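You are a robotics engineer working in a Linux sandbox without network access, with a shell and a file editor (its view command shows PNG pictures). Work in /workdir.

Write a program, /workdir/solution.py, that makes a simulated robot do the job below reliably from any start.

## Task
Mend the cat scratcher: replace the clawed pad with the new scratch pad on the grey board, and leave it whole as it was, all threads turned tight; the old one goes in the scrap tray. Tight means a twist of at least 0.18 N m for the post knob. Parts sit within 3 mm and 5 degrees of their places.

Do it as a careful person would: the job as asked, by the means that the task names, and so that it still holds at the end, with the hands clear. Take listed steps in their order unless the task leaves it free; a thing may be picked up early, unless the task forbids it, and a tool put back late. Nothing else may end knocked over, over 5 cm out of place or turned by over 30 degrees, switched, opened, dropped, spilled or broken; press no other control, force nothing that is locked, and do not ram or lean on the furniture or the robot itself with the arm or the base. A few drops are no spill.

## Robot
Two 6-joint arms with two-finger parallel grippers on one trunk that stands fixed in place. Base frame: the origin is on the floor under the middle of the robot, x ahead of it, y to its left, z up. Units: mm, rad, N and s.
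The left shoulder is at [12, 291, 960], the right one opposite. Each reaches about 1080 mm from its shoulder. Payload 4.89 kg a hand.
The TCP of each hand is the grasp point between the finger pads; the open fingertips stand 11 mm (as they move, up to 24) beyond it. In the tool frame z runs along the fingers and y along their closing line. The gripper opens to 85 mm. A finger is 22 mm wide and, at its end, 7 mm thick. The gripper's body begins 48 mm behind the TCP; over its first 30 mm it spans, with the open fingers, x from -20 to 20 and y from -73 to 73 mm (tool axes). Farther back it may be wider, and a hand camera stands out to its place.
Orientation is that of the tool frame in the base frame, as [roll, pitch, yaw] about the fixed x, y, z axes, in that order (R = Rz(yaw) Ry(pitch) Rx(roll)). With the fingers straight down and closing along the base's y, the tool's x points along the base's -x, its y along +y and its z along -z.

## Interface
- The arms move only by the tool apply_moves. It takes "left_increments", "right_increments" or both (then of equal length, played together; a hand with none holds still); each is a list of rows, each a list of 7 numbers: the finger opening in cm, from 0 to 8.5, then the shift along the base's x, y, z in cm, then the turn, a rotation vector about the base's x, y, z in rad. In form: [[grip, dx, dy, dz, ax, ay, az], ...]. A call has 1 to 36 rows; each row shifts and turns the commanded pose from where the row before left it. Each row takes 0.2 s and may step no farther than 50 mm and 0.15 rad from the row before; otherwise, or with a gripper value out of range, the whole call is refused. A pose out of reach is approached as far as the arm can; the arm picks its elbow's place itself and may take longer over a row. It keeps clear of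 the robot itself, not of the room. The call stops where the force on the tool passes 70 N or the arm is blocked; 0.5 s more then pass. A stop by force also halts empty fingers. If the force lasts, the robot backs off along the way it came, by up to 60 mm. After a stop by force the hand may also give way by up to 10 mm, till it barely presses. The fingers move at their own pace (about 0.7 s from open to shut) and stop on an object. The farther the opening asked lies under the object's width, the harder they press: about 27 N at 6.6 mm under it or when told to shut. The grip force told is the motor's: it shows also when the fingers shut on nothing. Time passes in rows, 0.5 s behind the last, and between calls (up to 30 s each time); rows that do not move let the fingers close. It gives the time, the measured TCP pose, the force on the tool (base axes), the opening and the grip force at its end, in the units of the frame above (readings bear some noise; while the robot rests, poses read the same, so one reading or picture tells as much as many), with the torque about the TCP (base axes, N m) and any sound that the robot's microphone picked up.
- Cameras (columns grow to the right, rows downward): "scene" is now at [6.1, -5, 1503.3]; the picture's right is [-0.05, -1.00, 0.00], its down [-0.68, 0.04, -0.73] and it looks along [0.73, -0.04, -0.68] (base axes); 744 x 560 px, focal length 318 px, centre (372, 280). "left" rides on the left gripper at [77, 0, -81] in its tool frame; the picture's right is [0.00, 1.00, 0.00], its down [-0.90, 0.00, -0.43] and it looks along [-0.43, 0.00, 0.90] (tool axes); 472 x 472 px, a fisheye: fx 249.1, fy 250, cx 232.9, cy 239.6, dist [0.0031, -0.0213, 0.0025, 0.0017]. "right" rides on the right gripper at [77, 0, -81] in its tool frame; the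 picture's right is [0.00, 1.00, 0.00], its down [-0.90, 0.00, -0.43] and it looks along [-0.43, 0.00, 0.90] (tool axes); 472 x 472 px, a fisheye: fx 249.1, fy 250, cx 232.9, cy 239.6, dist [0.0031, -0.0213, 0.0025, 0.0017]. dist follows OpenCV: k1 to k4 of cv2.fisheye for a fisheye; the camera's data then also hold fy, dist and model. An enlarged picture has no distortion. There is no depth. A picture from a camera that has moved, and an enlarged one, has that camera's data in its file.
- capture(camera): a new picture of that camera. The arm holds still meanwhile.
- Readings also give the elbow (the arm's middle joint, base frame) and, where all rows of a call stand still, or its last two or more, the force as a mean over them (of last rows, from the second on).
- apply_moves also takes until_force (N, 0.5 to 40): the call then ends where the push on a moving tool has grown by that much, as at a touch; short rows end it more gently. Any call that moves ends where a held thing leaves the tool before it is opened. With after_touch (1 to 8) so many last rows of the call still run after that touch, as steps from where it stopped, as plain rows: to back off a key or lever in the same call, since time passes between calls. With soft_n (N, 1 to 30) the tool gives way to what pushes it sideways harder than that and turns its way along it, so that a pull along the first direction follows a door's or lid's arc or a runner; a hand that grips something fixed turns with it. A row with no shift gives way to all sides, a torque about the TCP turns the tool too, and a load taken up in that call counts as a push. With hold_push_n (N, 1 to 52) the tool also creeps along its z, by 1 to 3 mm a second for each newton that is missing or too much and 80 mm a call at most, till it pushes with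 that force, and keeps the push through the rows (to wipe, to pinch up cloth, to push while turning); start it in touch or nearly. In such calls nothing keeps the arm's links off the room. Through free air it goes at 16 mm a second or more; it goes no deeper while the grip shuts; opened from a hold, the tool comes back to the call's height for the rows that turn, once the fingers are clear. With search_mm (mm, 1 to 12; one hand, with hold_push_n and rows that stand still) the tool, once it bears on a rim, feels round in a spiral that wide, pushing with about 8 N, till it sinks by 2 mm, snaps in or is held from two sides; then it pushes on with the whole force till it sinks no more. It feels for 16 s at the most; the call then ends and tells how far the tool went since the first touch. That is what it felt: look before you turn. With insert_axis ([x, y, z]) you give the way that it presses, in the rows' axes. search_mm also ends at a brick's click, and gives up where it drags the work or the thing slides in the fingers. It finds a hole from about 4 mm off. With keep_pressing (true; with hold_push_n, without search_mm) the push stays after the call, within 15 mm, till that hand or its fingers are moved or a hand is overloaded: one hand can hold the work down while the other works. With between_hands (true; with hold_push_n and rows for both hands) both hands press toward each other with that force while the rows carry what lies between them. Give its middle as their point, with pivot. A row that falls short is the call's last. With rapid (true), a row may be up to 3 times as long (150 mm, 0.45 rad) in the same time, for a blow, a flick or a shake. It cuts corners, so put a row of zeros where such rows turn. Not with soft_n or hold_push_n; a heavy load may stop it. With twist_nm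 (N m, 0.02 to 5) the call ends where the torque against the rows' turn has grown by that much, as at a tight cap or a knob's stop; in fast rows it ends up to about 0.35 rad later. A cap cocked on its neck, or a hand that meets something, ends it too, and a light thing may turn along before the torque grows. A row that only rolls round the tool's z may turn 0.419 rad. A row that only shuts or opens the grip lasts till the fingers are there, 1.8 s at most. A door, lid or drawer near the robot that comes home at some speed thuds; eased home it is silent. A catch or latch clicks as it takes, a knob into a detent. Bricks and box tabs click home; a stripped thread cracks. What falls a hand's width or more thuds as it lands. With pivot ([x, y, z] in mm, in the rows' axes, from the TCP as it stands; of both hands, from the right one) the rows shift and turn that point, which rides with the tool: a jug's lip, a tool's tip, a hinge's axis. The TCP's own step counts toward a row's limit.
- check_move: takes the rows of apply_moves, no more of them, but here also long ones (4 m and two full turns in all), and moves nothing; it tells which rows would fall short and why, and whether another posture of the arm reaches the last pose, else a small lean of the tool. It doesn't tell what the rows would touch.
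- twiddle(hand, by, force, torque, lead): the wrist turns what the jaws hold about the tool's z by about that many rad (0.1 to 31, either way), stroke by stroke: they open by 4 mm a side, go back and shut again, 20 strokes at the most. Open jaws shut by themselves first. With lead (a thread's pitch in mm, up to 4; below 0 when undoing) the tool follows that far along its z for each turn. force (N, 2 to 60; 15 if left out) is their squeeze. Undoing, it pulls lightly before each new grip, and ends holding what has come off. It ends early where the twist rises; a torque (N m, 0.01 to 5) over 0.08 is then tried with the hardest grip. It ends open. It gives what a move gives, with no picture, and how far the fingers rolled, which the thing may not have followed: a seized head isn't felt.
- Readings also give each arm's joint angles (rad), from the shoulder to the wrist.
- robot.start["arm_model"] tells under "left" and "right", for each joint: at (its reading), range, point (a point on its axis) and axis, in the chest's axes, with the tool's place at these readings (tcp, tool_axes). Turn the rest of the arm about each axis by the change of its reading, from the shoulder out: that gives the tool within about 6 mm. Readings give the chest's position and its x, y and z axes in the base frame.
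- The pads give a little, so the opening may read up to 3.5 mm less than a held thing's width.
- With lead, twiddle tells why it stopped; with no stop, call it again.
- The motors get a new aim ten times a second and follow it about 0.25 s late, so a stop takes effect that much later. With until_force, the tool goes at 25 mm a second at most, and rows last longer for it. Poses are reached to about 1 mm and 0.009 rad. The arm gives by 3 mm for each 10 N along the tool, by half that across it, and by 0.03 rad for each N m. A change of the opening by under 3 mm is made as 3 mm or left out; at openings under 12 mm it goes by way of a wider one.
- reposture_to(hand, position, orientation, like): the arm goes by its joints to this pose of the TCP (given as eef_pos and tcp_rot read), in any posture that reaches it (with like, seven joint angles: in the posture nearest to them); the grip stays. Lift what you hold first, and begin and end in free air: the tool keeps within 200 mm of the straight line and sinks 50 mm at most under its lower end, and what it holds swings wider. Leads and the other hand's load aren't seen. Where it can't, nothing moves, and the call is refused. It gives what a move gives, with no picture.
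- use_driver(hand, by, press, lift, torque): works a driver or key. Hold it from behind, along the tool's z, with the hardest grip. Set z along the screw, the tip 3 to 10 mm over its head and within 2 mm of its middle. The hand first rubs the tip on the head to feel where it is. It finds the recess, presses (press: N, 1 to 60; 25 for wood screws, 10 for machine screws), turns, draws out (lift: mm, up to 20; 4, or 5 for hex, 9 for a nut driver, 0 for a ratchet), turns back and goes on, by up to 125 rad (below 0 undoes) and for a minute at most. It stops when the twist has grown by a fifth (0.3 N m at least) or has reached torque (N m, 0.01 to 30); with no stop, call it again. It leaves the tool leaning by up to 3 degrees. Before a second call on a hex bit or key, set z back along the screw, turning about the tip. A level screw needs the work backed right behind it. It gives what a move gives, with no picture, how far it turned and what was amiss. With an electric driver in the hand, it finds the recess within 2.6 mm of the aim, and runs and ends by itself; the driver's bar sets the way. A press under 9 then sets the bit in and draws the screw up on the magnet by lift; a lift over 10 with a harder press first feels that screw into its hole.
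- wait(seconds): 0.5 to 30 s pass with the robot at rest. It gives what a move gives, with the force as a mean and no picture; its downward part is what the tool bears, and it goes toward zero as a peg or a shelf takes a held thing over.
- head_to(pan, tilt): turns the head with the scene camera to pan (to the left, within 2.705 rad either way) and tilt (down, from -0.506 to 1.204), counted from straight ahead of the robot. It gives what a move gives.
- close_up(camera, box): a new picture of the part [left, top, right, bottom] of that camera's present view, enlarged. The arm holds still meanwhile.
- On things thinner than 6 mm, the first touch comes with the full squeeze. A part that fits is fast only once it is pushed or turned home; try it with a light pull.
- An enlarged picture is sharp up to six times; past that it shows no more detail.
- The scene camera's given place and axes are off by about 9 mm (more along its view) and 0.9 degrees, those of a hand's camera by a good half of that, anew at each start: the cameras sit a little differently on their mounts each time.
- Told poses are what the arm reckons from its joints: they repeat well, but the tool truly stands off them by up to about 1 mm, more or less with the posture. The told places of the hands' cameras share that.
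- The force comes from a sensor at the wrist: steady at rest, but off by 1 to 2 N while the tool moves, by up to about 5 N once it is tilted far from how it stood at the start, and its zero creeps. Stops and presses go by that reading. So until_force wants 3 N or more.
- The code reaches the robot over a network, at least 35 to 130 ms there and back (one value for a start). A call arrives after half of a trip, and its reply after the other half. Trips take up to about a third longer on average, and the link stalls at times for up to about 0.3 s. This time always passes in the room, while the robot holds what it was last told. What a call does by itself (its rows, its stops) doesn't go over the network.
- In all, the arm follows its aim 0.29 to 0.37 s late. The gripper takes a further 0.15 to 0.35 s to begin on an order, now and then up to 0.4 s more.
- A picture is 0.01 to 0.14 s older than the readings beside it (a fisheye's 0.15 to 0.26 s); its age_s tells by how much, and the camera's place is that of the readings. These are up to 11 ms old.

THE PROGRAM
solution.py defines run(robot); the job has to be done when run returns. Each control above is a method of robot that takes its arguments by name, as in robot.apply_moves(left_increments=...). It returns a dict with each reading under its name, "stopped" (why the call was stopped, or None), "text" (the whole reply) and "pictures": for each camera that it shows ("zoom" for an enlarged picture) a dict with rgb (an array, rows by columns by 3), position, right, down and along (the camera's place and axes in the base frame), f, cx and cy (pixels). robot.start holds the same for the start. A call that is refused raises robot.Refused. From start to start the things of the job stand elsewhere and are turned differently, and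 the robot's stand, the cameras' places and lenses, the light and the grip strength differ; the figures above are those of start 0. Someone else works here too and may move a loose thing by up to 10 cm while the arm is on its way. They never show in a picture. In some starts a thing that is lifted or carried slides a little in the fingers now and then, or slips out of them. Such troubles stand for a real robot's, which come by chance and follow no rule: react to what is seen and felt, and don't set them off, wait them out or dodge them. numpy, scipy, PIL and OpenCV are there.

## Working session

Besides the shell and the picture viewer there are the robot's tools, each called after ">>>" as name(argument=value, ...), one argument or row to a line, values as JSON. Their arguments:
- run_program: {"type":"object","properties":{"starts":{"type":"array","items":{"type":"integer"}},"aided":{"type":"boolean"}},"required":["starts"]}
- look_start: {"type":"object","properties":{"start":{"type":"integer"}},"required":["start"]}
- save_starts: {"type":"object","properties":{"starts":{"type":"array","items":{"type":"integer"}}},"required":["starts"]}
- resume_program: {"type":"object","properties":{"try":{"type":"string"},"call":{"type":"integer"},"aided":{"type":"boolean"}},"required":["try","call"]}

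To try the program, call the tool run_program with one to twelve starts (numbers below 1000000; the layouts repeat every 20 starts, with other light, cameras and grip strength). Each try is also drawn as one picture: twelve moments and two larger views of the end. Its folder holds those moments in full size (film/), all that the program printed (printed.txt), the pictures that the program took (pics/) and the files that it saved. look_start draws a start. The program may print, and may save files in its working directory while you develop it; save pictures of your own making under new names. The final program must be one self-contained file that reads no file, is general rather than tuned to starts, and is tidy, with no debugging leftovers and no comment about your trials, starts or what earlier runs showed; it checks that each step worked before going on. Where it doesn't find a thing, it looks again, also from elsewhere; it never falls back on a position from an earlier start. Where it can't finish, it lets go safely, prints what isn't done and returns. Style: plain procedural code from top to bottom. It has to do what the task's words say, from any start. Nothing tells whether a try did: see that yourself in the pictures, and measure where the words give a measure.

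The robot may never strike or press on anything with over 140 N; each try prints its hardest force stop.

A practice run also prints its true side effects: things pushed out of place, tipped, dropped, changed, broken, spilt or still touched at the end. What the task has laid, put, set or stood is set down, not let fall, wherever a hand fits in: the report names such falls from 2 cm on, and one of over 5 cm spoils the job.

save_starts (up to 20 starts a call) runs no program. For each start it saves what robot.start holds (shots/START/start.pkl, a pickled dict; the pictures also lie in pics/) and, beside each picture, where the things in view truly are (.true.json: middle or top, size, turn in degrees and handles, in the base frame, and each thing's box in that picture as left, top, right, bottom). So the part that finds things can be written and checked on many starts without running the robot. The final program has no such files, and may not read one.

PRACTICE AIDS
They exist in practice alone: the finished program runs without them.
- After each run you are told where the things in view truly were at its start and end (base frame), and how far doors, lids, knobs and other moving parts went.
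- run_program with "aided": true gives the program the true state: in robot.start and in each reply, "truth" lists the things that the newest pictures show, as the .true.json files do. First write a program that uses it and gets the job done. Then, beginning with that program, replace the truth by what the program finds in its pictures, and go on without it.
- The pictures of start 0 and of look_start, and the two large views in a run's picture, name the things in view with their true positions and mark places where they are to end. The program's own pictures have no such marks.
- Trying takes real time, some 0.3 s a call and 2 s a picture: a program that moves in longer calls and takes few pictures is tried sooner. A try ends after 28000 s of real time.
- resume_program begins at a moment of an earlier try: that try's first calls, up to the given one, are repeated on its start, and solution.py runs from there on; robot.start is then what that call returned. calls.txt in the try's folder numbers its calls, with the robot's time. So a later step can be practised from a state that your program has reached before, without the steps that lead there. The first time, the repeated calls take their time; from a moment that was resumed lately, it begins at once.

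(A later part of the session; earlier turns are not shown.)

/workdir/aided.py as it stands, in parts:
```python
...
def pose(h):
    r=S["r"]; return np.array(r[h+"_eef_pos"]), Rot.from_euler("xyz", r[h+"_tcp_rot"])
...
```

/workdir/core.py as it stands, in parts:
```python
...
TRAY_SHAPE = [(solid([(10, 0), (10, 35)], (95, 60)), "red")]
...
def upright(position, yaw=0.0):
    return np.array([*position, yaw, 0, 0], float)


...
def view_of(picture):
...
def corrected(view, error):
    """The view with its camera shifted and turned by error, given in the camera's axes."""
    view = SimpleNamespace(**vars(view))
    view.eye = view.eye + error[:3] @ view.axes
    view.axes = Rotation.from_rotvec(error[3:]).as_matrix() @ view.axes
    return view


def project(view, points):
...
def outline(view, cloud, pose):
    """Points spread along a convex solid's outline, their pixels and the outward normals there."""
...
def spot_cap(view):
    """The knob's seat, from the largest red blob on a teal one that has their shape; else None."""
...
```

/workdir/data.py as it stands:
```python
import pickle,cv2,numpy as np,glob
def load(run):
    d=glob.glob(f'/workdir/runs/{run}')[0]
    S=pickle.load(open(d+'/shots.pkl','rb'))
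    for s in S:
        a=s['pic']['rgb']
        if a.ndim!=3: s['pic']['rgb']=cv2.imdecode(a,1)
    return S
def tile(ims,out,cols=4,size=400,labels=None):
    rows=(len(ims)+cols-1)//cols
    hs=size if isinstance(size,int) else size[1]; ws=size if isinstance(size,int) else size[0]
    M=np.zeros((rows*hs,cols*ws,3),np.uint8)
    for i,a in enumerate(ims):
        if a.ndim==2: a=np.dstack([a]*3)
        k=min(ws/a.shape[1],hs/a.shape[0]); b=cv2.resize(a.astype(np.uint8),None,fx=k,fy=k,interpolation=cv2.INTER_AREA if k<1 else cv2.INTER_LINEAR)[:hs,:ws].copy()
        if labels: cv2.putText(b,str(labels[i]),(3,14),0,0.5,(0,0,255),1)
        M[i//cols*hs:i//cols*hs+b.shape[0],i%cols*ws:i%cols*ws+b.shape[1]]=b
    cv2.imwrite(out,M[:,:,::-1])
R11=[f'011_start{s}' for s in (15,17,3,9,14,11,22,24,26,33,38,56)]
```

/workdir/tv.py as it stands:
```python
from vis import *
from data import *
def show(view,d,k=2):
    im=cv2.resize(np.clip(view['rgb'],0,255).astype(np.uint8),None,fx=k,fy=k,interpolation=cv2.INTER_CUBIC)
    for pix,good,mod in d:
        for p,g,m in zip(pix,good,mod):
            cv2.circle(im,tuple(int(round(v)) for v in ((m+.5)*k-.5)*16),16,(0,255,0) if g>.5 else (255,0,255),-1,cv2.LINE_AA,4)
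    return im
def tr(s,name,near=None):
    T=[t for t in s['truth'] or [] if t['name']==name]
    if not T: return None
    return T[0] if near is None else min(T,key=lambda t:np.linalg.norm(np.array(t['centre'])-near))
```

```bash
            above = np.r_[spot[:2], job.clear]
            hand = max(SIDE, key=lambda h: min(spare_reach(h, above), 0) + (h == job.hand))
            job.opening[hand] = 85
            fly(hand, within_reach(hand, above), about_z(easy_yaw(hand, above)))
            found = seek(look(hand), thing, spot, 300)
        if found:
            return
    raise GiveUp(f"the {thing.name} is nowhere to be seen")


def sight_stud(hand):
    """Notes where the bare stud stands. Returns whether it was seen near where it was."""
    view = look(hand, job.post + 7 * UP, 30)
    guesses = [job.post + [x, y, 0] for x in (0, -6, 6) for y in (0, -6, 6)]
    pose, support = best_fit([fit(view, STUD_SHAPE, upright(guess), [5, 5, 0, 0, 0, 0], 3) for guess in guesses])
    if support > 0.55:
        job.post = pose[:3]
    return support > 0.55


def find_post(hand):
    """Finds the stud again from above when the scratcher has been moved."""
    base = new_thing("base", [(solid([(BASE_RADIUS, 0), (BASE_RADIUS, 30)]), "tan")], roughness=4)
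    base.radius, base.half = BASE_RADIUS, np.zeros(2)
    for side in (140, -140, 0):
        yaw = easy_yaw(hand, job.post)
        fly(hand, within_reach(hand, job.post + about_z(yaw).apply([40, side, 120])), about_z(yaw))
        view, before = look(hand), job.post
        for guess in likely_poses(view, base, np.r_[before[:2], job.table], 160)[:2]:
            job.post = np.r_[fit(view, base.shape, guess, [20, 20, 0, 0, 0, 0], 25, 4)[0][:2], before[2]]
            if sight_stud(hand):
                return
        job.post = before
    raise GiveUp("the post is nowhere to be seen")


def fit_on_post(view, thing, height, yaws):
    """Fits a thing that sits on the post at that height, from each of the yaws."""
    leeway = [0.5, 0.5, 0, 0.3, 0, 0] if not thing.is_round else [2, 2, 2, 0, 0, 0]
    return best_fit([fit(view, thing.shape[:1], upright([*job.post[:2], height], yaw), leeway, 9,
                         1.5 * thing.roughness) for yaw in yaws])


def study_post(hand, thing):
    """Looks whether a thing is uppermost on the post, and notes its pose if so. Returns the view."""
    job.opening[hand] = 85
    for _ in range(3):
        yaw = easy_yaw(hand, job.post) if thing.pose is None else grip_yaw(hand, thing, thing.pose)[0]
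        above = np.r_[job.post[:2], job.clear] + about_z(yaw).apply(thing.grip * [1, 0, 0])
        fly(hand, within_reach(hand, above), about_z(yaw))
        if thing is not job.knob and not sight_stud(hand):
            find_post(hand)
            continue
        view = look(hand)
        pose, support = fit_on_post(view, thing, thing.seat, [0] if thing.is_round else np.arange(12) * np.pi / 12)
        thing.on_post = support > 0.45
        if not thing.on_post:
            return view
        thing.pose = pose
        if thing.is_round or abs(wrap(pose[3] - yaw, np.pi)) < 0.1:
            return view
    raise Retry(f"the {thing.name} could not be seen squarely")


def yaw_beneath(view, pad):
    """The yaw of the pad that crosses under this one."""
    rough = new_thing("pad", PAD_SHAPE, roughness=3)
    return fit_on_post(view, rough, pad.seat - pad.height, pad.pose[3] + np.radians([60, 75, 90, 105, 120]))[0][3]


# ---------------------------------------------------------------- moving things

def room_at(points, but):
    """Level distance of points from the scratcher's base and from the loose things but one."""
    gaps = [gap_to(points, t, t.pose) for t in job.things if t is not but and t.pose is not None and not t.on_post]
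    return np.min([apart(points, job.post) - BASE_RADIUS] + gaps, axis=0)


def grip_yaw(hand, thing, pose):
    """The best yaw for a hand that holds a thing at pose, and the reach it then has to spare."""
    middle = easy_yaw(hand, pose)
    yaws = middle + (np.linspace(-2.6, 2.6, 21) if thing.is_round else wrap(pose[3] - middle + np.array([0, np.pi])))
    options = []
    for yaw in yaws[np.abs(yaws - middle) < ROLL_RANGE - 0.1]:
        tcp = upright(pose[:3] + about_z(yaw).apply(thing.grip), yaw)
        on_post = apart(pose, job.post) < 15
        spare = spare_reach(hand, np.r_[tcp[:2], job.clear if on_post else tcp[2] + 100])
        merit = min(spare, 25) - 3 * abs(yaw - middle)
        if not on_post:
            fingers = placed([[0, side * (thing.radius + 15), 0] for side in (-1, 1)], tcp)
            camera_and_body = placed([[-90, 0, 0], [0, 60, 0], [0, -60, 0]], tcp)
            merit += min(room_at(fingers, thing).min(), 20) + min(apart(camera_and_body, job.post).min(), 115)
        options.append((merit, yaw, spare))
    return max(options)[1:]


def reaches(hand, thing, pose):
    return grip_yaw(hand, thing, pose)[1] > 8


def choose_spot(thing, hands):
    """A bare spot beside or before the scratcher, for a thing that all these hands must reach."""
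    room = np.minimum(job.room, room_at(job.grid, thing))
    for pose in job.kept_free:
        room = np.minimum(room, gap_to(job.grid, job.new, pose))
    away = apart(job.grid, job.post)
    usable = (away > 165) & (job.grid[..., 0] < job.post[0] + 70)
    for hand in hands:
        usable &= apart(job.grid, shoulder(hand)) > 450
        usable &= spare_reach(hand, shoulder(hand) * [1, 1, 0] + job.clear * UP) > apart(job.grid, shoulder(hand)) + 10
    options = []
    for yaw in [0] if thing.is_round else np.arange(12) * np.pi / 12:
        shifts = [np.rint(about_z(yaw).apply([k * thing.half[0] / 4, 0, 0])[:2]).astype(int) for k in (-1, 0, 1)]
        least = np.min([np.roll(room, shift, (0, 1)) for shift in shifts], axis=0)
        merit = np.where(usable & (least > thing.radius + 8), np.minimum(least - thing.radius, 35) - away / 25, -np.inf)
        cell = np.unravel_index(np.argmax(merit), merit.shape)
        options.append((merit[cell], upright(job.grid[cell], yaw)))
    merit, spot = max(options, key=lambda option: option[0])
    if np.isinf(merit):
        raise GiveUp(f"there is no room to put the {thing.name} down")
    return spot


def take(hand, thing):
    """Grips a thing and lifts it clear."""
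    for _ in range(4):
        before = thing.pose
        if thing.on_post:
            study_post(hand, thing)
            seen = thing.on_post
        else:
            yaw = grip_yaw(hand, thing, before)[0]
            job.opening[hand] = 85
            fly(hand, before[:3] + about_z(yaw).apply(thing.grip) + 85 * UP, about_z(yaw))
            seen = seek(look(hand), thing, before, 130)
        if not seen or not reaches(hand, thing, thing.pose):
            raise Retry(f"the {thing.name} is not where it was")
        if apart(before, thing.pose) < 8 and (thing.is_round or abs(wrap(before[3] - thing.pose[3], np.pi)) < 0.1):
            break
    else:
        raise Retry(f"the {thing.name} does not keep its place")

    if thing.on_post or not thing.is_round:
        yaw = grip_yaw(hand, thing, thing.pose)[0]
    turn = about_z(yaw)
    end = np.sign(np.cos(yaw - thing.pose[3]))
    grip_point = placed(thing.grip * [end, 1, 1], thing.pose)
    job.opening[hand] = 2 * thing.radius + 20
    settle_at(hand, np.r_[grip_point[:2], max(grip_point[2] + 45, hand_pose(hand)[0][2] * thing.on_post)], turn)
    blocked = move_to_height(hand, grip_point[2], step=5, until_force=6)
    move(hand, hand_pose(hand)[0] + 3 * UP if blocked else grip_point, turn)
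    pose, support = fit(look(hand), thing.shape[:1], thing.pose, [5, 5, 2, 0.1 * (not thing.is_round), 0, 0],
                        6, 1.5 * thing.roughness)
    if blocked or support < 0.45 or apart(pose, thing.pose) > 4:
        raise Retry(f"the fingers did not get round the {thing.name}")
    thing.pose[3] = pose[3]
    set_fingers(hand, 2 * thing.radius - 14)
    job.held = thing
    if thing.on_post and move_to_height(hand, job.clear, step=4, until_force=5):
        move_to_height(hand, grip_point[2], step=4, until_force=5)
        let_go(hand)
        raise Retry(f"the {thing.name} sticks on the post")
    move_to_height(hand, max(grip_point[2] + 50, hand_pose(hand)[0][2]), step=15)


def pose_in_hand(hand):
    """The pose of the held thing in the hand's own axes; it may have slid since it was gripped."""
    thing = job.held
    position, turn = hand_pose(hand)
    view = look(hand, position - 10 * UP, 48) if thing.is_round else look(hand)
    view.eye, view.axes = turn.inv().apply(view.eye - position), turn.inv().apply(view.axes)

    def behind_fingers(points):
        return (np.abs(points[:, 0]) < 13) & (np.abs(points[:, 1]) > thing.radius - 9)

    leeway = [8, 1, 3, 0.03 * (not thing.is_round), 0, 0.1]
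    for guesses in ([(0, 0)], [(x, pitch) for x in (-10, 0, 10) for pitch in (-0.25, 0, 0.25)]):
        pose, support = best_fit([
            fit(view, thing.shape, [*Rotation.from_rotvec([0, pitch, 0]).apply([x, 0, 0] - thing.grip), 0, 0, pitch],
                leeway, 8, thing.roughness, behind_fingers) for x, pitch in guesses])
        if support > 0.65:
            break
    return pose if support > 0.4 else upright(-thing.grip)


def hand_pose_for(goal, yaw, in_hand):
    """The pose of a hand that brings the thing it holds upright to the goal."""
    turn = about_z(yaw) * turn_of(in_hand).inv()
    return goal[:3] - turn.apply(in_hand[:3]), turn


def let_go(hand):
    opening, job.held = 2 * job.held.radius + 18, None
    set_fingers(hand, opening)


def lower_onto(hand, goal, yaw):
    """Sets the held thing down from just over the goal. Returns whether it came to rest there."""
    thing = job.held
    position, turn = hand_pose_for(goal, yaw, pose_in_hand(hand))
    above = np.r_[position[:2], hand_pose(hand)[0][2]]
    move(hand, above, turn)
    touched = move(hand, position - 12 * UP, step=3, until_force=4)
    if not touched or hand_pose(hand)[0][2] > position[2] + 8:
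        move(hand, above)
        return False
    let_go(hand)
    thing.pose, thing.on_post = upright(goal[:3], yaw), False
    job.opening[hand] = 2 * thing.radius + 18
    move_to_height(hand, position[2] + 85, step=20)
    if not seek(look(hand), thing, goal, 60):
        raise Retry(f"the {thing.name} is not where it was put")
    return True


def park(hand, spot=None):
    """Sets the held thing down on a bare spot of the table."""
    thing = job.held
    for _ in range(3):
        spot = choose_spot(thing, [hand]) if spot is None else spot
        yaw = grip_yaw(hand, thing, spot)[0]
        fly(hand, spot[:3] + about_z(yaw).apply(thing.grip) + 35 * UP, about_z(yaw))
        if lower_onto(hand, spot, yaw):
            return
        job.kept_free.append(spot)
        spot = None
    raise GiveUp(f"the {thing.name} cannot be set down")


def scrap(hand):
    """Lays the held pad in the scrap tray."""
    pad, tray = job.held, job.tray
    for side in (1, -1, 1, -1):
        yaw = grip_yaw(hand, pad, tray.pose)[0]
        aside = about_z(yaw).apply([0, 190, 0])
        aside *= side * np.sign(aside[:2] @ (job.post - tray.pose[:3])[:2])
        fly(hand, within_reach(hand, np.r_[tray.pose[:2], job.clear] + aside), about_z(yaw))
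        if not seek(look(hand), tray, tray.pose, 160):
            continue
        goal = upright([*tray.pose[:2], job.table + 4], tray.pose[3])
        yaw = grip_yaw(hand, pad, goal)[0]
        fly(hand, goal[:3] + about_z(yaw).apply(pad.grip) + 55 * UP, about_z(yaw))
        pose, support = refit(look(hand), tray, tray.pose)
        if support > 0.4 and apart(pose, goal) < 10 and lower_onto(hand, goal, yaw):
            if not seek(look(hand), tray, goal, 60) or apart(tray.pose, pad.pose) > 25:
                raise Retry("the clawed pad does not lie in the tray")
            return
    park(hand)
    locate(tray)
    raise Retry("the tray is not where it was")


def put_on_post(hand):
    """Lowers the held thing over the post onto its seat and checks how it sits."""
    thing = job.held
    for _ in range(4):
        yaw = grip_yaw(hand, thing, upright(job.post, thing.yaw))[0]
        above = np.r_[job.post[:2], job.clear] + about_z(yaw).apply(thing.grip * [1, 0, 0])
        sides = [above + about_z(yaw).apply([0, side * (55 if thing.is_round else 80), 0]) for side in (-1, 1)]
        fly(hand, within_reach(hand, max(sides, key=lambda side: spare_reach(hand, side))), about_z(yaw))
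        if not sight_stud(hand):
            find_post(hand)
            continue
        position, turn = hand_pose_for(np.r_[job.post[:2], thing.seat], yaw, pose_in_hand(hand))
        move(hand, np.r_[position[:2], job.clear], turn)
        position, turn = hand_pose_for(np.r_[job.post[:2], thing.seat], yaw, pose_in_hand(hand))
        settle_at(hand, position + (job.post[2] + 22 - thing.seat) * UP, turn)
        move_to_height(hand, position[2] - 6, step=2 if thing is job.knob else 3, until_force=7)
        if hand_pose(hand)[0][2] > position[2] + 3.5:
            play(hand, still(5), hold_push_n=8, search_mm=4)
            move_to_height(hand, position[2] - 6, step=2, until_force=3)
        if hand_pose(hand)[0][2] < position[2] + 3.5:
            break
        move_to_height(hand, job.clear, step=8)
    else:
        park(hand)
        raise Retry(f"the {thing.name} does not go onto the post")
    let_go(hand)
    thing.pose, thing.on_post = upright([*job.post[:2], thing.seat], yaw), True
    move_to_height(hand, job.clear, step=20)
    view = study_post(hand, thing)
    if not thing.on_post:
        raise Retry(f"the {thing.name} is not on the post")
    if not thing.is_round:
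        follow_scratcher(yaw_beneath(view, thing) - thing.beneath)
        if abs(wrap(thing.pose[3] - thing.yaw, np.pi)) > np.radians(2):
            raise Retry(f"the {thing.name} sits askew")


def follow_scratcher(turned):
    """Turns the pads' places along with the scratcher if that has been shifted since they were noted."""
    if apart(job.post, job.noted_post) > 8:
        for pad in job.things:
            if pad.shape is PAD_SHAPE:
                pad.yaw, pad.beneath = pad.yaw + turned, pad.beneath + turned
    job.noted_post = job.post


def find_again(thing):
    """Finds a thing whose place is in doubt: on the post if it was near there, else loose."""
    if job.held:
        park(job.hand)
        return
    if hand_pose(job.hand)[0][2] < job.clear - 3:
        move(job.hand, within_reach(job.hand, np.r_[hand_pose(job.hand)[0][:2], job.clear]), step=20)
    here = hand_pose(job.hand)[0]
    if thing.on_post or apart(here, job.post) < 60:
        study_post(job.main, thing)
    if not thing.on_post:
        locate(thing)


def deliver(thing, put, goal=None):
    """Takes a thing and has put set it down. If no hand reaches both it and the goal, it changes
    hands by way of the table. Whatever goes wrong, the thing is found again and taken anew."""
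    for attempt in range(7):
        try:
            if attempt or thing.pose is None:
                find_again(thing)
            for _ in range(2):
                hands = [h for h in sorted(SIDE, key=lambda h: h != job.main) if reaches(h, thing, thing.pose)]
                direct = [h for h in hands if goal is None or reaches(h, thing, goal())]
                if not hands:
                    raise GiveUp(f"the {thing.name} is out of reach")
                take((direct or hands)[0], thing)
                if direct:
                    put(direct[0])
                    return
                job.kept_free = []
                park(hands[0], choose_spot(thing, SIDE))
        except Retry as trouble:
            print(f"Trying again: {trouble}.")
    raise GiveUp(f"the {thing.name} could not be moved")


def fit_back(thing):
    deliver(thing, put_on_post, lambda: upright(job.post, thing.yaw))


# ---------------------------------------------------------------- the knob

def straddle_knob(hand, yaw):
    """Brings the open fingers round the knob on its stud. Returns how far it stands over its seat."""
    knob = job.knob
    for _ in range(4):
        job.opening[hand] = 2 * knob.radius + 20
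        grip_point = knob.pose[:3] + knob.grip
        if np.linalg.norm(hand_pose(hand)[0] - grip_point) > 6:
            fly(hand, np.r_[grip_point[:2], job.clear], about_z(easy_yaw(hand, job.post)))
            if move(hand, grip_point, step=5, until_force=6):
                move_to_height(hand, job.clear)
        roll_to(hand, yaw)
        pose, support = fit(look(hand, knob.pose[:3] + 15 * UP, 42), knob.shape, knob.pose, [4, 4, 2, 0, 0, 0], 5)
        if support > 0.6 and np.linalg.norm(hand_pose(hand)[0] - pose[:3] - knob.grip) < 6:
            knob.pose, job.post = pose, np.r_[pose[:2], job.post[2]]
            if apart(hand_pose(hand)[0], pose) > 0.4 or abs(hand_pose(hand)[0][2] - grip_point[2]) > 1.5:
                settle_at(hand, pose[:3] + knob.grip, about_z(yaw))
            return pose[2] - job.post[2]
        job.opening[hand] = 85
        fly(hand, within_reach(hand, job.post + 130 * UP), about_z(easy_yaw(hand, job.post)))
        seat = spot_cap(look(hand))
        if seat is not None:
            knob.pose[:2] = seat[:2]
            job.post = np.r_[seat[:2], job.post[2]]
    raise GiveUp("the knob is not to be seen on the post")


def grip_knob(hand, press):
    """Shuts the fingers on the knob and bears down by press mm, which keeps the base from spinning."""
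    set_fingers(hand, 2 * job.knob.radius - 14)
    if job.reading[hand + "_grip_width"] < 2 * job.knob.radius - 7:
        raise Retry("the fingers missed the knob")
    if press:
        play(hand, [(-press * UP, 0 * UP)])


def turn_knob(hand, angle, step, **options):
    """Turns the gripped knob along its thread; above zero undoes it."""
    count = int(abs(angle) / step) + 1
    return play(hand, [(UP * THREAD_PITCH * angle / count / (2 * np.pi), UP * angle / count)] * count, **options)


def release_knob(hand):
    set_fingers(hand, 2 * job.knob.radius + 20)


def unscrew_knob():
    """Undoes the knob stroke by stroke till a light pull brings it off, and parks it."""
    hand, knob = job.main, job.knob
    knob.pose, knob.on_post = upright(job.post), True
    for stroke in range(16):
        start = easy_yaw(hand, job.post) - ROLL_RANGE
        rise = straddle_knob(hand, start)
        if stroke == 0:
            job.seated = rise
            grip_knob(hand, 3)
            turn_knob(hand, 0.6, 0.1)
            play(hand, [(3 * UP, 0 * UP)])
            turn_knob(hand, 2 * ROLL_RANGE - 0.6, 0.4)
        else:
            grip_knob(hand, 0)
            turn_knob(hand, 2 * ROLL_RANGE, 0.4)
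        height = hand_pose(hand)[0][2]
        if rise - job.seated > THREAD_LENGTH - 1.5:
            if not move_to_height(hand, height + 10, step=1, until_force=3):
                break
            move_to_height(hand, height)
        release_knob(hand)
        knob.pose[2] += 1
    else:
        raise GiveUp("the knob does not come off its thread")
    job.held = knob
    try:
        move_to_height(hand, job.clear, step=10)
        park(hand)
    except Retry as trouble:
        print(f"Trying again: {trouble}.")
        find_again(knob)
        if knob.on_post:
            deliver(knob, park)


def screw_knob_down():
    """Runs the knob down its thread, slowly near the seat, till it bears."""
    hand, knob = job.main, job.knob
    for _ in range(20):
        gap = straddle_knob(hand, easy_yaw(hand, job.post) + ROLL_RANGE) - job.seated
        quick = np.clip((gap - 0.9) / THREAD_PITCH * 2 * np.pi, 0, 2 * ROLL_RANGE)
        grip_knob(hand, 2.5)
        bears = quick > 0.1 and turn_knob(hand, -quick, 0.4, twist_nm=0.15)
        if not bears and quick < 2 * ROLL_RANGE - 0.1:
            bears = turn_knob(hand, quick - 2 * ROLL_RANGE, 0.12, twist_nm=0.12)
        release_knob(hand)
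        knob.pose[2] -= 0.5 if bears else 1
        if bears and twist_tight(hand):
            return
    raise GiveUp("the knob does not go tight")


def twist_tight(hand):
    """Tightens the knob in small steps, reading the twist at rest. Returns whether it is tight."""
    gap = straddle_knob(hand, easy_yaw(hand, job.post) + 1.0) - job.seated
    if gap > 2:
        return False
    zero = job.reading[hand + "_moment"][2]
    grip_knob(hand, 3)
    twists = []
    for _ in range(40):
        play(hand, [(0 * UP, -0.04 * UP)] + still(1))
        twists.append(abs(job.reading[hand + "_moment"][2] - zero))
        firm = len(twists) > 1 and min(twists[-2:]) > TIGHT_TWIST
        slipping = len(twists) > 7 and np.mean(twists[-8:]) > 0.23 and np.mean(twists[-4:]) < np.mean(twists[-8:-4]) + 0.01
        if firm or slipping:
            break
    release_knob(hand)
    return firm or slipping


# ---------------------------------------------------------------- the job

def prepare(robot):
    vars(job).clear()
    job.robot, job.reading = robot, robot.start
    job.hand, job.held, job.clear, job.kept_free = "left", None, 0, []
    job.opening = {hand: 85 for hand in SIDE}
    job.whole = {camera: view_of(picture) for camera, picture in robot.start["pictures"].items()}
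    job.mount = {}
    for hand in SIDE:
        position, turn = hand_pose(hand)
        job.mount[hand] = turn.inv().apply(job.whole[hand].eye - position), turn.inv().apply(job.whole[hand].axes)
    job.knob = new_thing("post knob", KNOB_SHAPE, (0, 0, 26))
    job.collar = new_thing("collar", COLLAR_SHAPE, (0, 0, 24))
    job.tray = new_thing("scrap tray", TRAY_SHAPE, roughness=5)
    job.new = new_pad("new pad")
    job.things = [job.knob, job.collar, job.tray, job.new]


def with_retries(step, *arguments):
    for _ in range(3):
        try:
            return step(*arguments)
        except Retry as trouble:
            print(f"Trying again: {trouble}.")
            reason = str(trouble)
    raise GiveUp(reason)


def uncover_pad(height):
    """Studies the pad that is uppermost on the post, and notes its place."""
    pad = new_pad("pad")
    pad.seat = height
    for pad.roughness in (1, 4):
        view = study_post(job.main, pad)
        if pad.on_post:
            break
    else:
        raise Retry("no pad is to be seen on the post")
    clawed = is_clawed(view, pad.pose)
    pad.name, pad.roughness = ("clawed pad", 5) if clawed else ("good pad", 1)
    pad.beneath = yaw_beneath(view, pad)
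    return pad, clawed


def mend():
    knob, collar, tray, new = job.knob, job.collar, job.tray, job.new
    with_retries(survey)
    for thing in (tray, new):
        if thing.pose is None:
            locate(thing)
    knob.seat, collar.seat = job.post[2] + THREAD_LENGTH, job.post[2] - collar.height
    if min(spare_reach(hand, np.r_[job.post[:2], job.clear]) for hand in SIDE) < 40:
        job.kept_free = [choose_spot(new_pad("pad"), SIDE)]

    with_retries(unscrew_knob)
    collar.pose, collar.on_post = upright([*job.post[:2], collar.seat]), True
    deliver(collar, park)
    good_pads = []
    for level in range(1, 5):
        pad, clawed = with_retries(uncover_pad, collar.seat - level * new.height)
        if good_pads:
            follow_scratcher(pad.pose[3] - good_pads[-1].beneath)
        job.noted_post, pad.yaw = job.post, pad.pose[3]
        job.things.append(pad)
        if clawed:
            break
        deliver(pad, park)
        good_pads.append(pad)
    else:
        raise GiveUp("no clawed pad was found")
    deliver(pad, scrap, lambda: tray.pose)
    job.to_do.pop(0)

    new.seat, new.yaw, new.beneath = pad.seat, pad.yaw, pad.beneath
    fit_back(new)
    job.to_do.pop(0)
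    for thing in good_pads[::-1] + [collar, knob]:
        fit_back(thing)
    job.to_do.pop(0)
    with_retries(screw_knob_down)
    job.to_do.pop(0)


def run(robot):
    prepare(robot)
    job.to_do = ["taking the clawed pad to the scrap tray", "fitting the new pad",
                 "putting the other parts back", "tightening the knob"]
    try:
        mend()
        print("The scratcher is mended.")
    except (GiveUp, Retry, robot.Refused) as trouble:
        print(f"Stopped: {trouble}. Not done: {', '.join(job.to_do)}.")
    try:
        if job.held:
            park(job.hand)
    except (GiveUp, Retry) as trouble:
        print(f"While setting the load down: {trouble}.")
    if not job.held:
        set_fingers(job.hand, max(job.opening[job.hand], 60))
        go_home(job.hand)
E
sed -i 's/half=np.array(\[length, width\]) - radius, pose=None, on_post=False)/half=np.array([length, width]) - radius, pose=None, on_post=False,\n                           seat=None, yaw=0.0, beneath=0.0)/' core.py
cat > t10.py <<'E'
import core as C, pickle, time
from core import *
from data import *
from tv import tr
FIX=pickle.load(open('fix.pkl','rb'))
ims=[]
class RB: pass
for r in R11+['009_start1','009_start5']:
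    S=load(r);post=FIX[r,'right'][1]
    rb=RB();rb.start=pickle.load(open('shots/0/start.pkl','rb'));prepare(rb)
    sc=view_of(S[0]['pic']);cap=spot_cap(view_of(S[2]['pic'])) if r>'01' else spot_cap(view_of(S[1]['pic']))
    job.post=post;job.table=post[2]-194;job.clear=post[2]+64
    sc.eye+=post-cap;t=time.time();map_bare_table(sc)
    tray=tr(S[1],'scrap');new=tr(S[1],'scratch pad',[780,-300,760])
    f=[seek(sc,th,post,600) for th in(job.tray,job.new)]
    main=max(SIDE,key=lambda h:spare_reach(h,post))
    print(r,f,(job.tray.pose[:2]-tray['top'][:2]).round(),f[1] and (job.new.pose[:3]-new['centre']+[0,0,15]).round(),main,[round(spare_reach(h,np.r_[post[:2],job.clear])) for h in SIDE],round(time.time()-t,1))
    spots=[]
    if min(spare_reach(hand, np.r_[job.post[:2], job.clear]) for hand in SIDE) < 40:
        try: job.kept_free = [choose_spot(new_pad("pad"), SIDE)];spots.append((job.new,job.kept_free[0],(255,0,255)))
        except GiveUp as e: print('   relay',e)
    top=new_pad('top');job.things.append(top)
    for th in(job.knob,job.collar,top):
        try: th.pose=choose_spot(th,[main]);spots.append((th,th.pose,(0,0,255)))
        except GiveUp as e: print('   ',e)
    g,rgb=plan_view(sc,[*post[:2],job.table],700,4);rgb[job.room==0]*=[.6,.6,1]
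    for th,p,c in spots: rgb[gap_to(g,th,p)<0]=c
    ims.append(rgb[::-1,::-1][100:260])
    cl=[]
    for s in S:
        if s['tag'] in('new high','new low') or (s['tag'] in('look scratch pad','look clawed pad','parked clawed pad') and s['pic']['f']<300):
            v=corrected(view_of(s['pic']),FIX[r,s['hand']][0]);t=tr(s,'clawed pad' if 'clawed' in s['tag'] else 'scratch pad',s['read'][s['hand']+'_eef_pos'])
            cl.append((s['tag'][:8],bool(is_clawed(v,upright(np.array(t['centre'])-[0,0,15],np.radians(t['yaw']))))))
    print('    ',[c for c in cl if c[1] or 'c' in c[0][5:7] and 'cl' in c[0]])
tile(ims,'v/a.png',3,(640,292))
E
python3 t10.py
```

```text
011_start15 [True, True] [-1.  1.] [ 8.  3. -0.] left [111, 100] 1.9
     []Traceback (most recent call last):
  File "/workdir/t10.py", line 17, in <module>
    print(r,f,(job.tray.pose[:2]-tray['top'][:2]).round(),f[1] and (job.new.pose[:3]-new['centre']+[0,0,15]).round(),main,[round(spare_reach(h,np.r_[post[:2],job.clear])) for h in SIDE],round(time.time()-t,1))
               ~~~~~~~~~~~~~^^^^
TypeError: 'NoneType' object is not subscriptable
```

View /workdir/v/a.png

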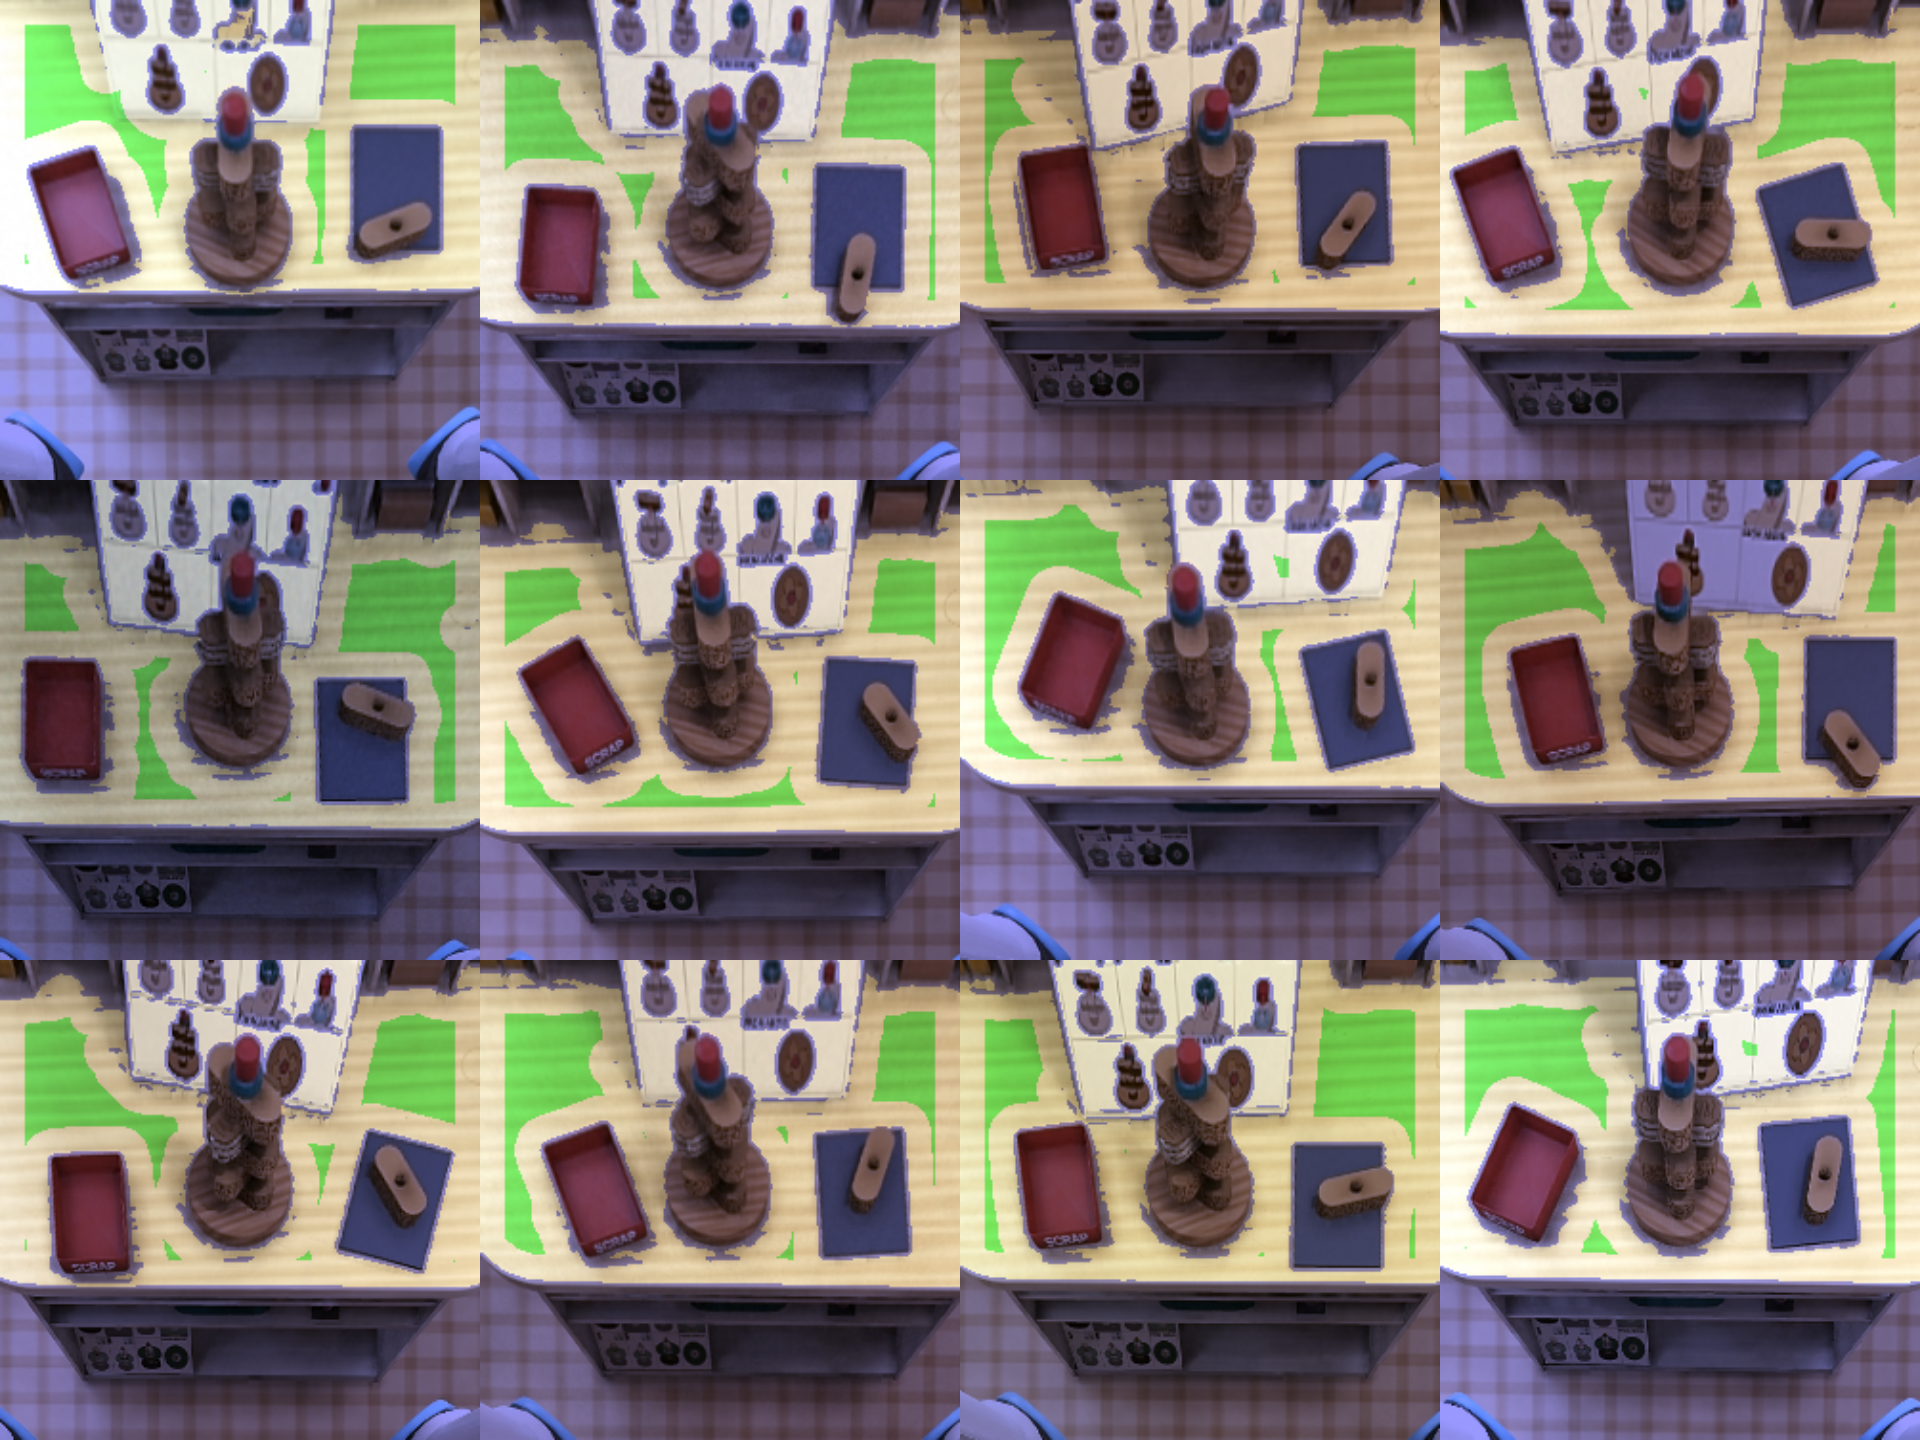

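```bash
cd /workdir; cat > t11.py <<'E'
from core import *
import pickle
from data import *
from tv import tr
FIX=pickle.load(open('fix.pkl','rb'))
ims=[]
def draw(v,shape,pose,k=4,half=90):
    c=project(v,pose[:3]+[0,0,15]);x0,y0=(c-half).astype(int);x0=max(x0,0);y0=max(y0,0)
    im=cv2.resize(v.rgb[y0:y0+2*half,x0:x0+2*half].astype(np.uint8),None,fx=k,fy=k,interpolation=cv2.INTER_CUBIC)
    for cl,co in shape:
        for p in outline(v,cl,pose)[1]: cv2.circle(im,tuple(int(a) for a in (p-[x0,y0]+.5)*k),1,(0,255,0),-1)
    return im
for r in R11[:3]:
    S=load(r);post=FIX[r,'right'][1];t=tr(S[1],'scrap');P=upright([*t['top'][:2],740],np.radians(t['yaw']+90))
    sc=view_of(S[1]['pic']);sc.eye+=post-spot_cap(view_of(S[2]['pic']));ims.append(draw(sc,TRAY_SHAPE,P))
    for s in S:
        if s['tag']=='tray' or (s['tag']=='cal z' and s['hand']=='left' and s['pic']['f']<300): ims.append(draw(corrected(view_of(s['pic']),FIX[r,'left'][0]),TRAY_SHAPE,P,3,120))
tile(ims,'v/a.png',3,560)
E
python3 t11.py
```

```text
(no output)
```

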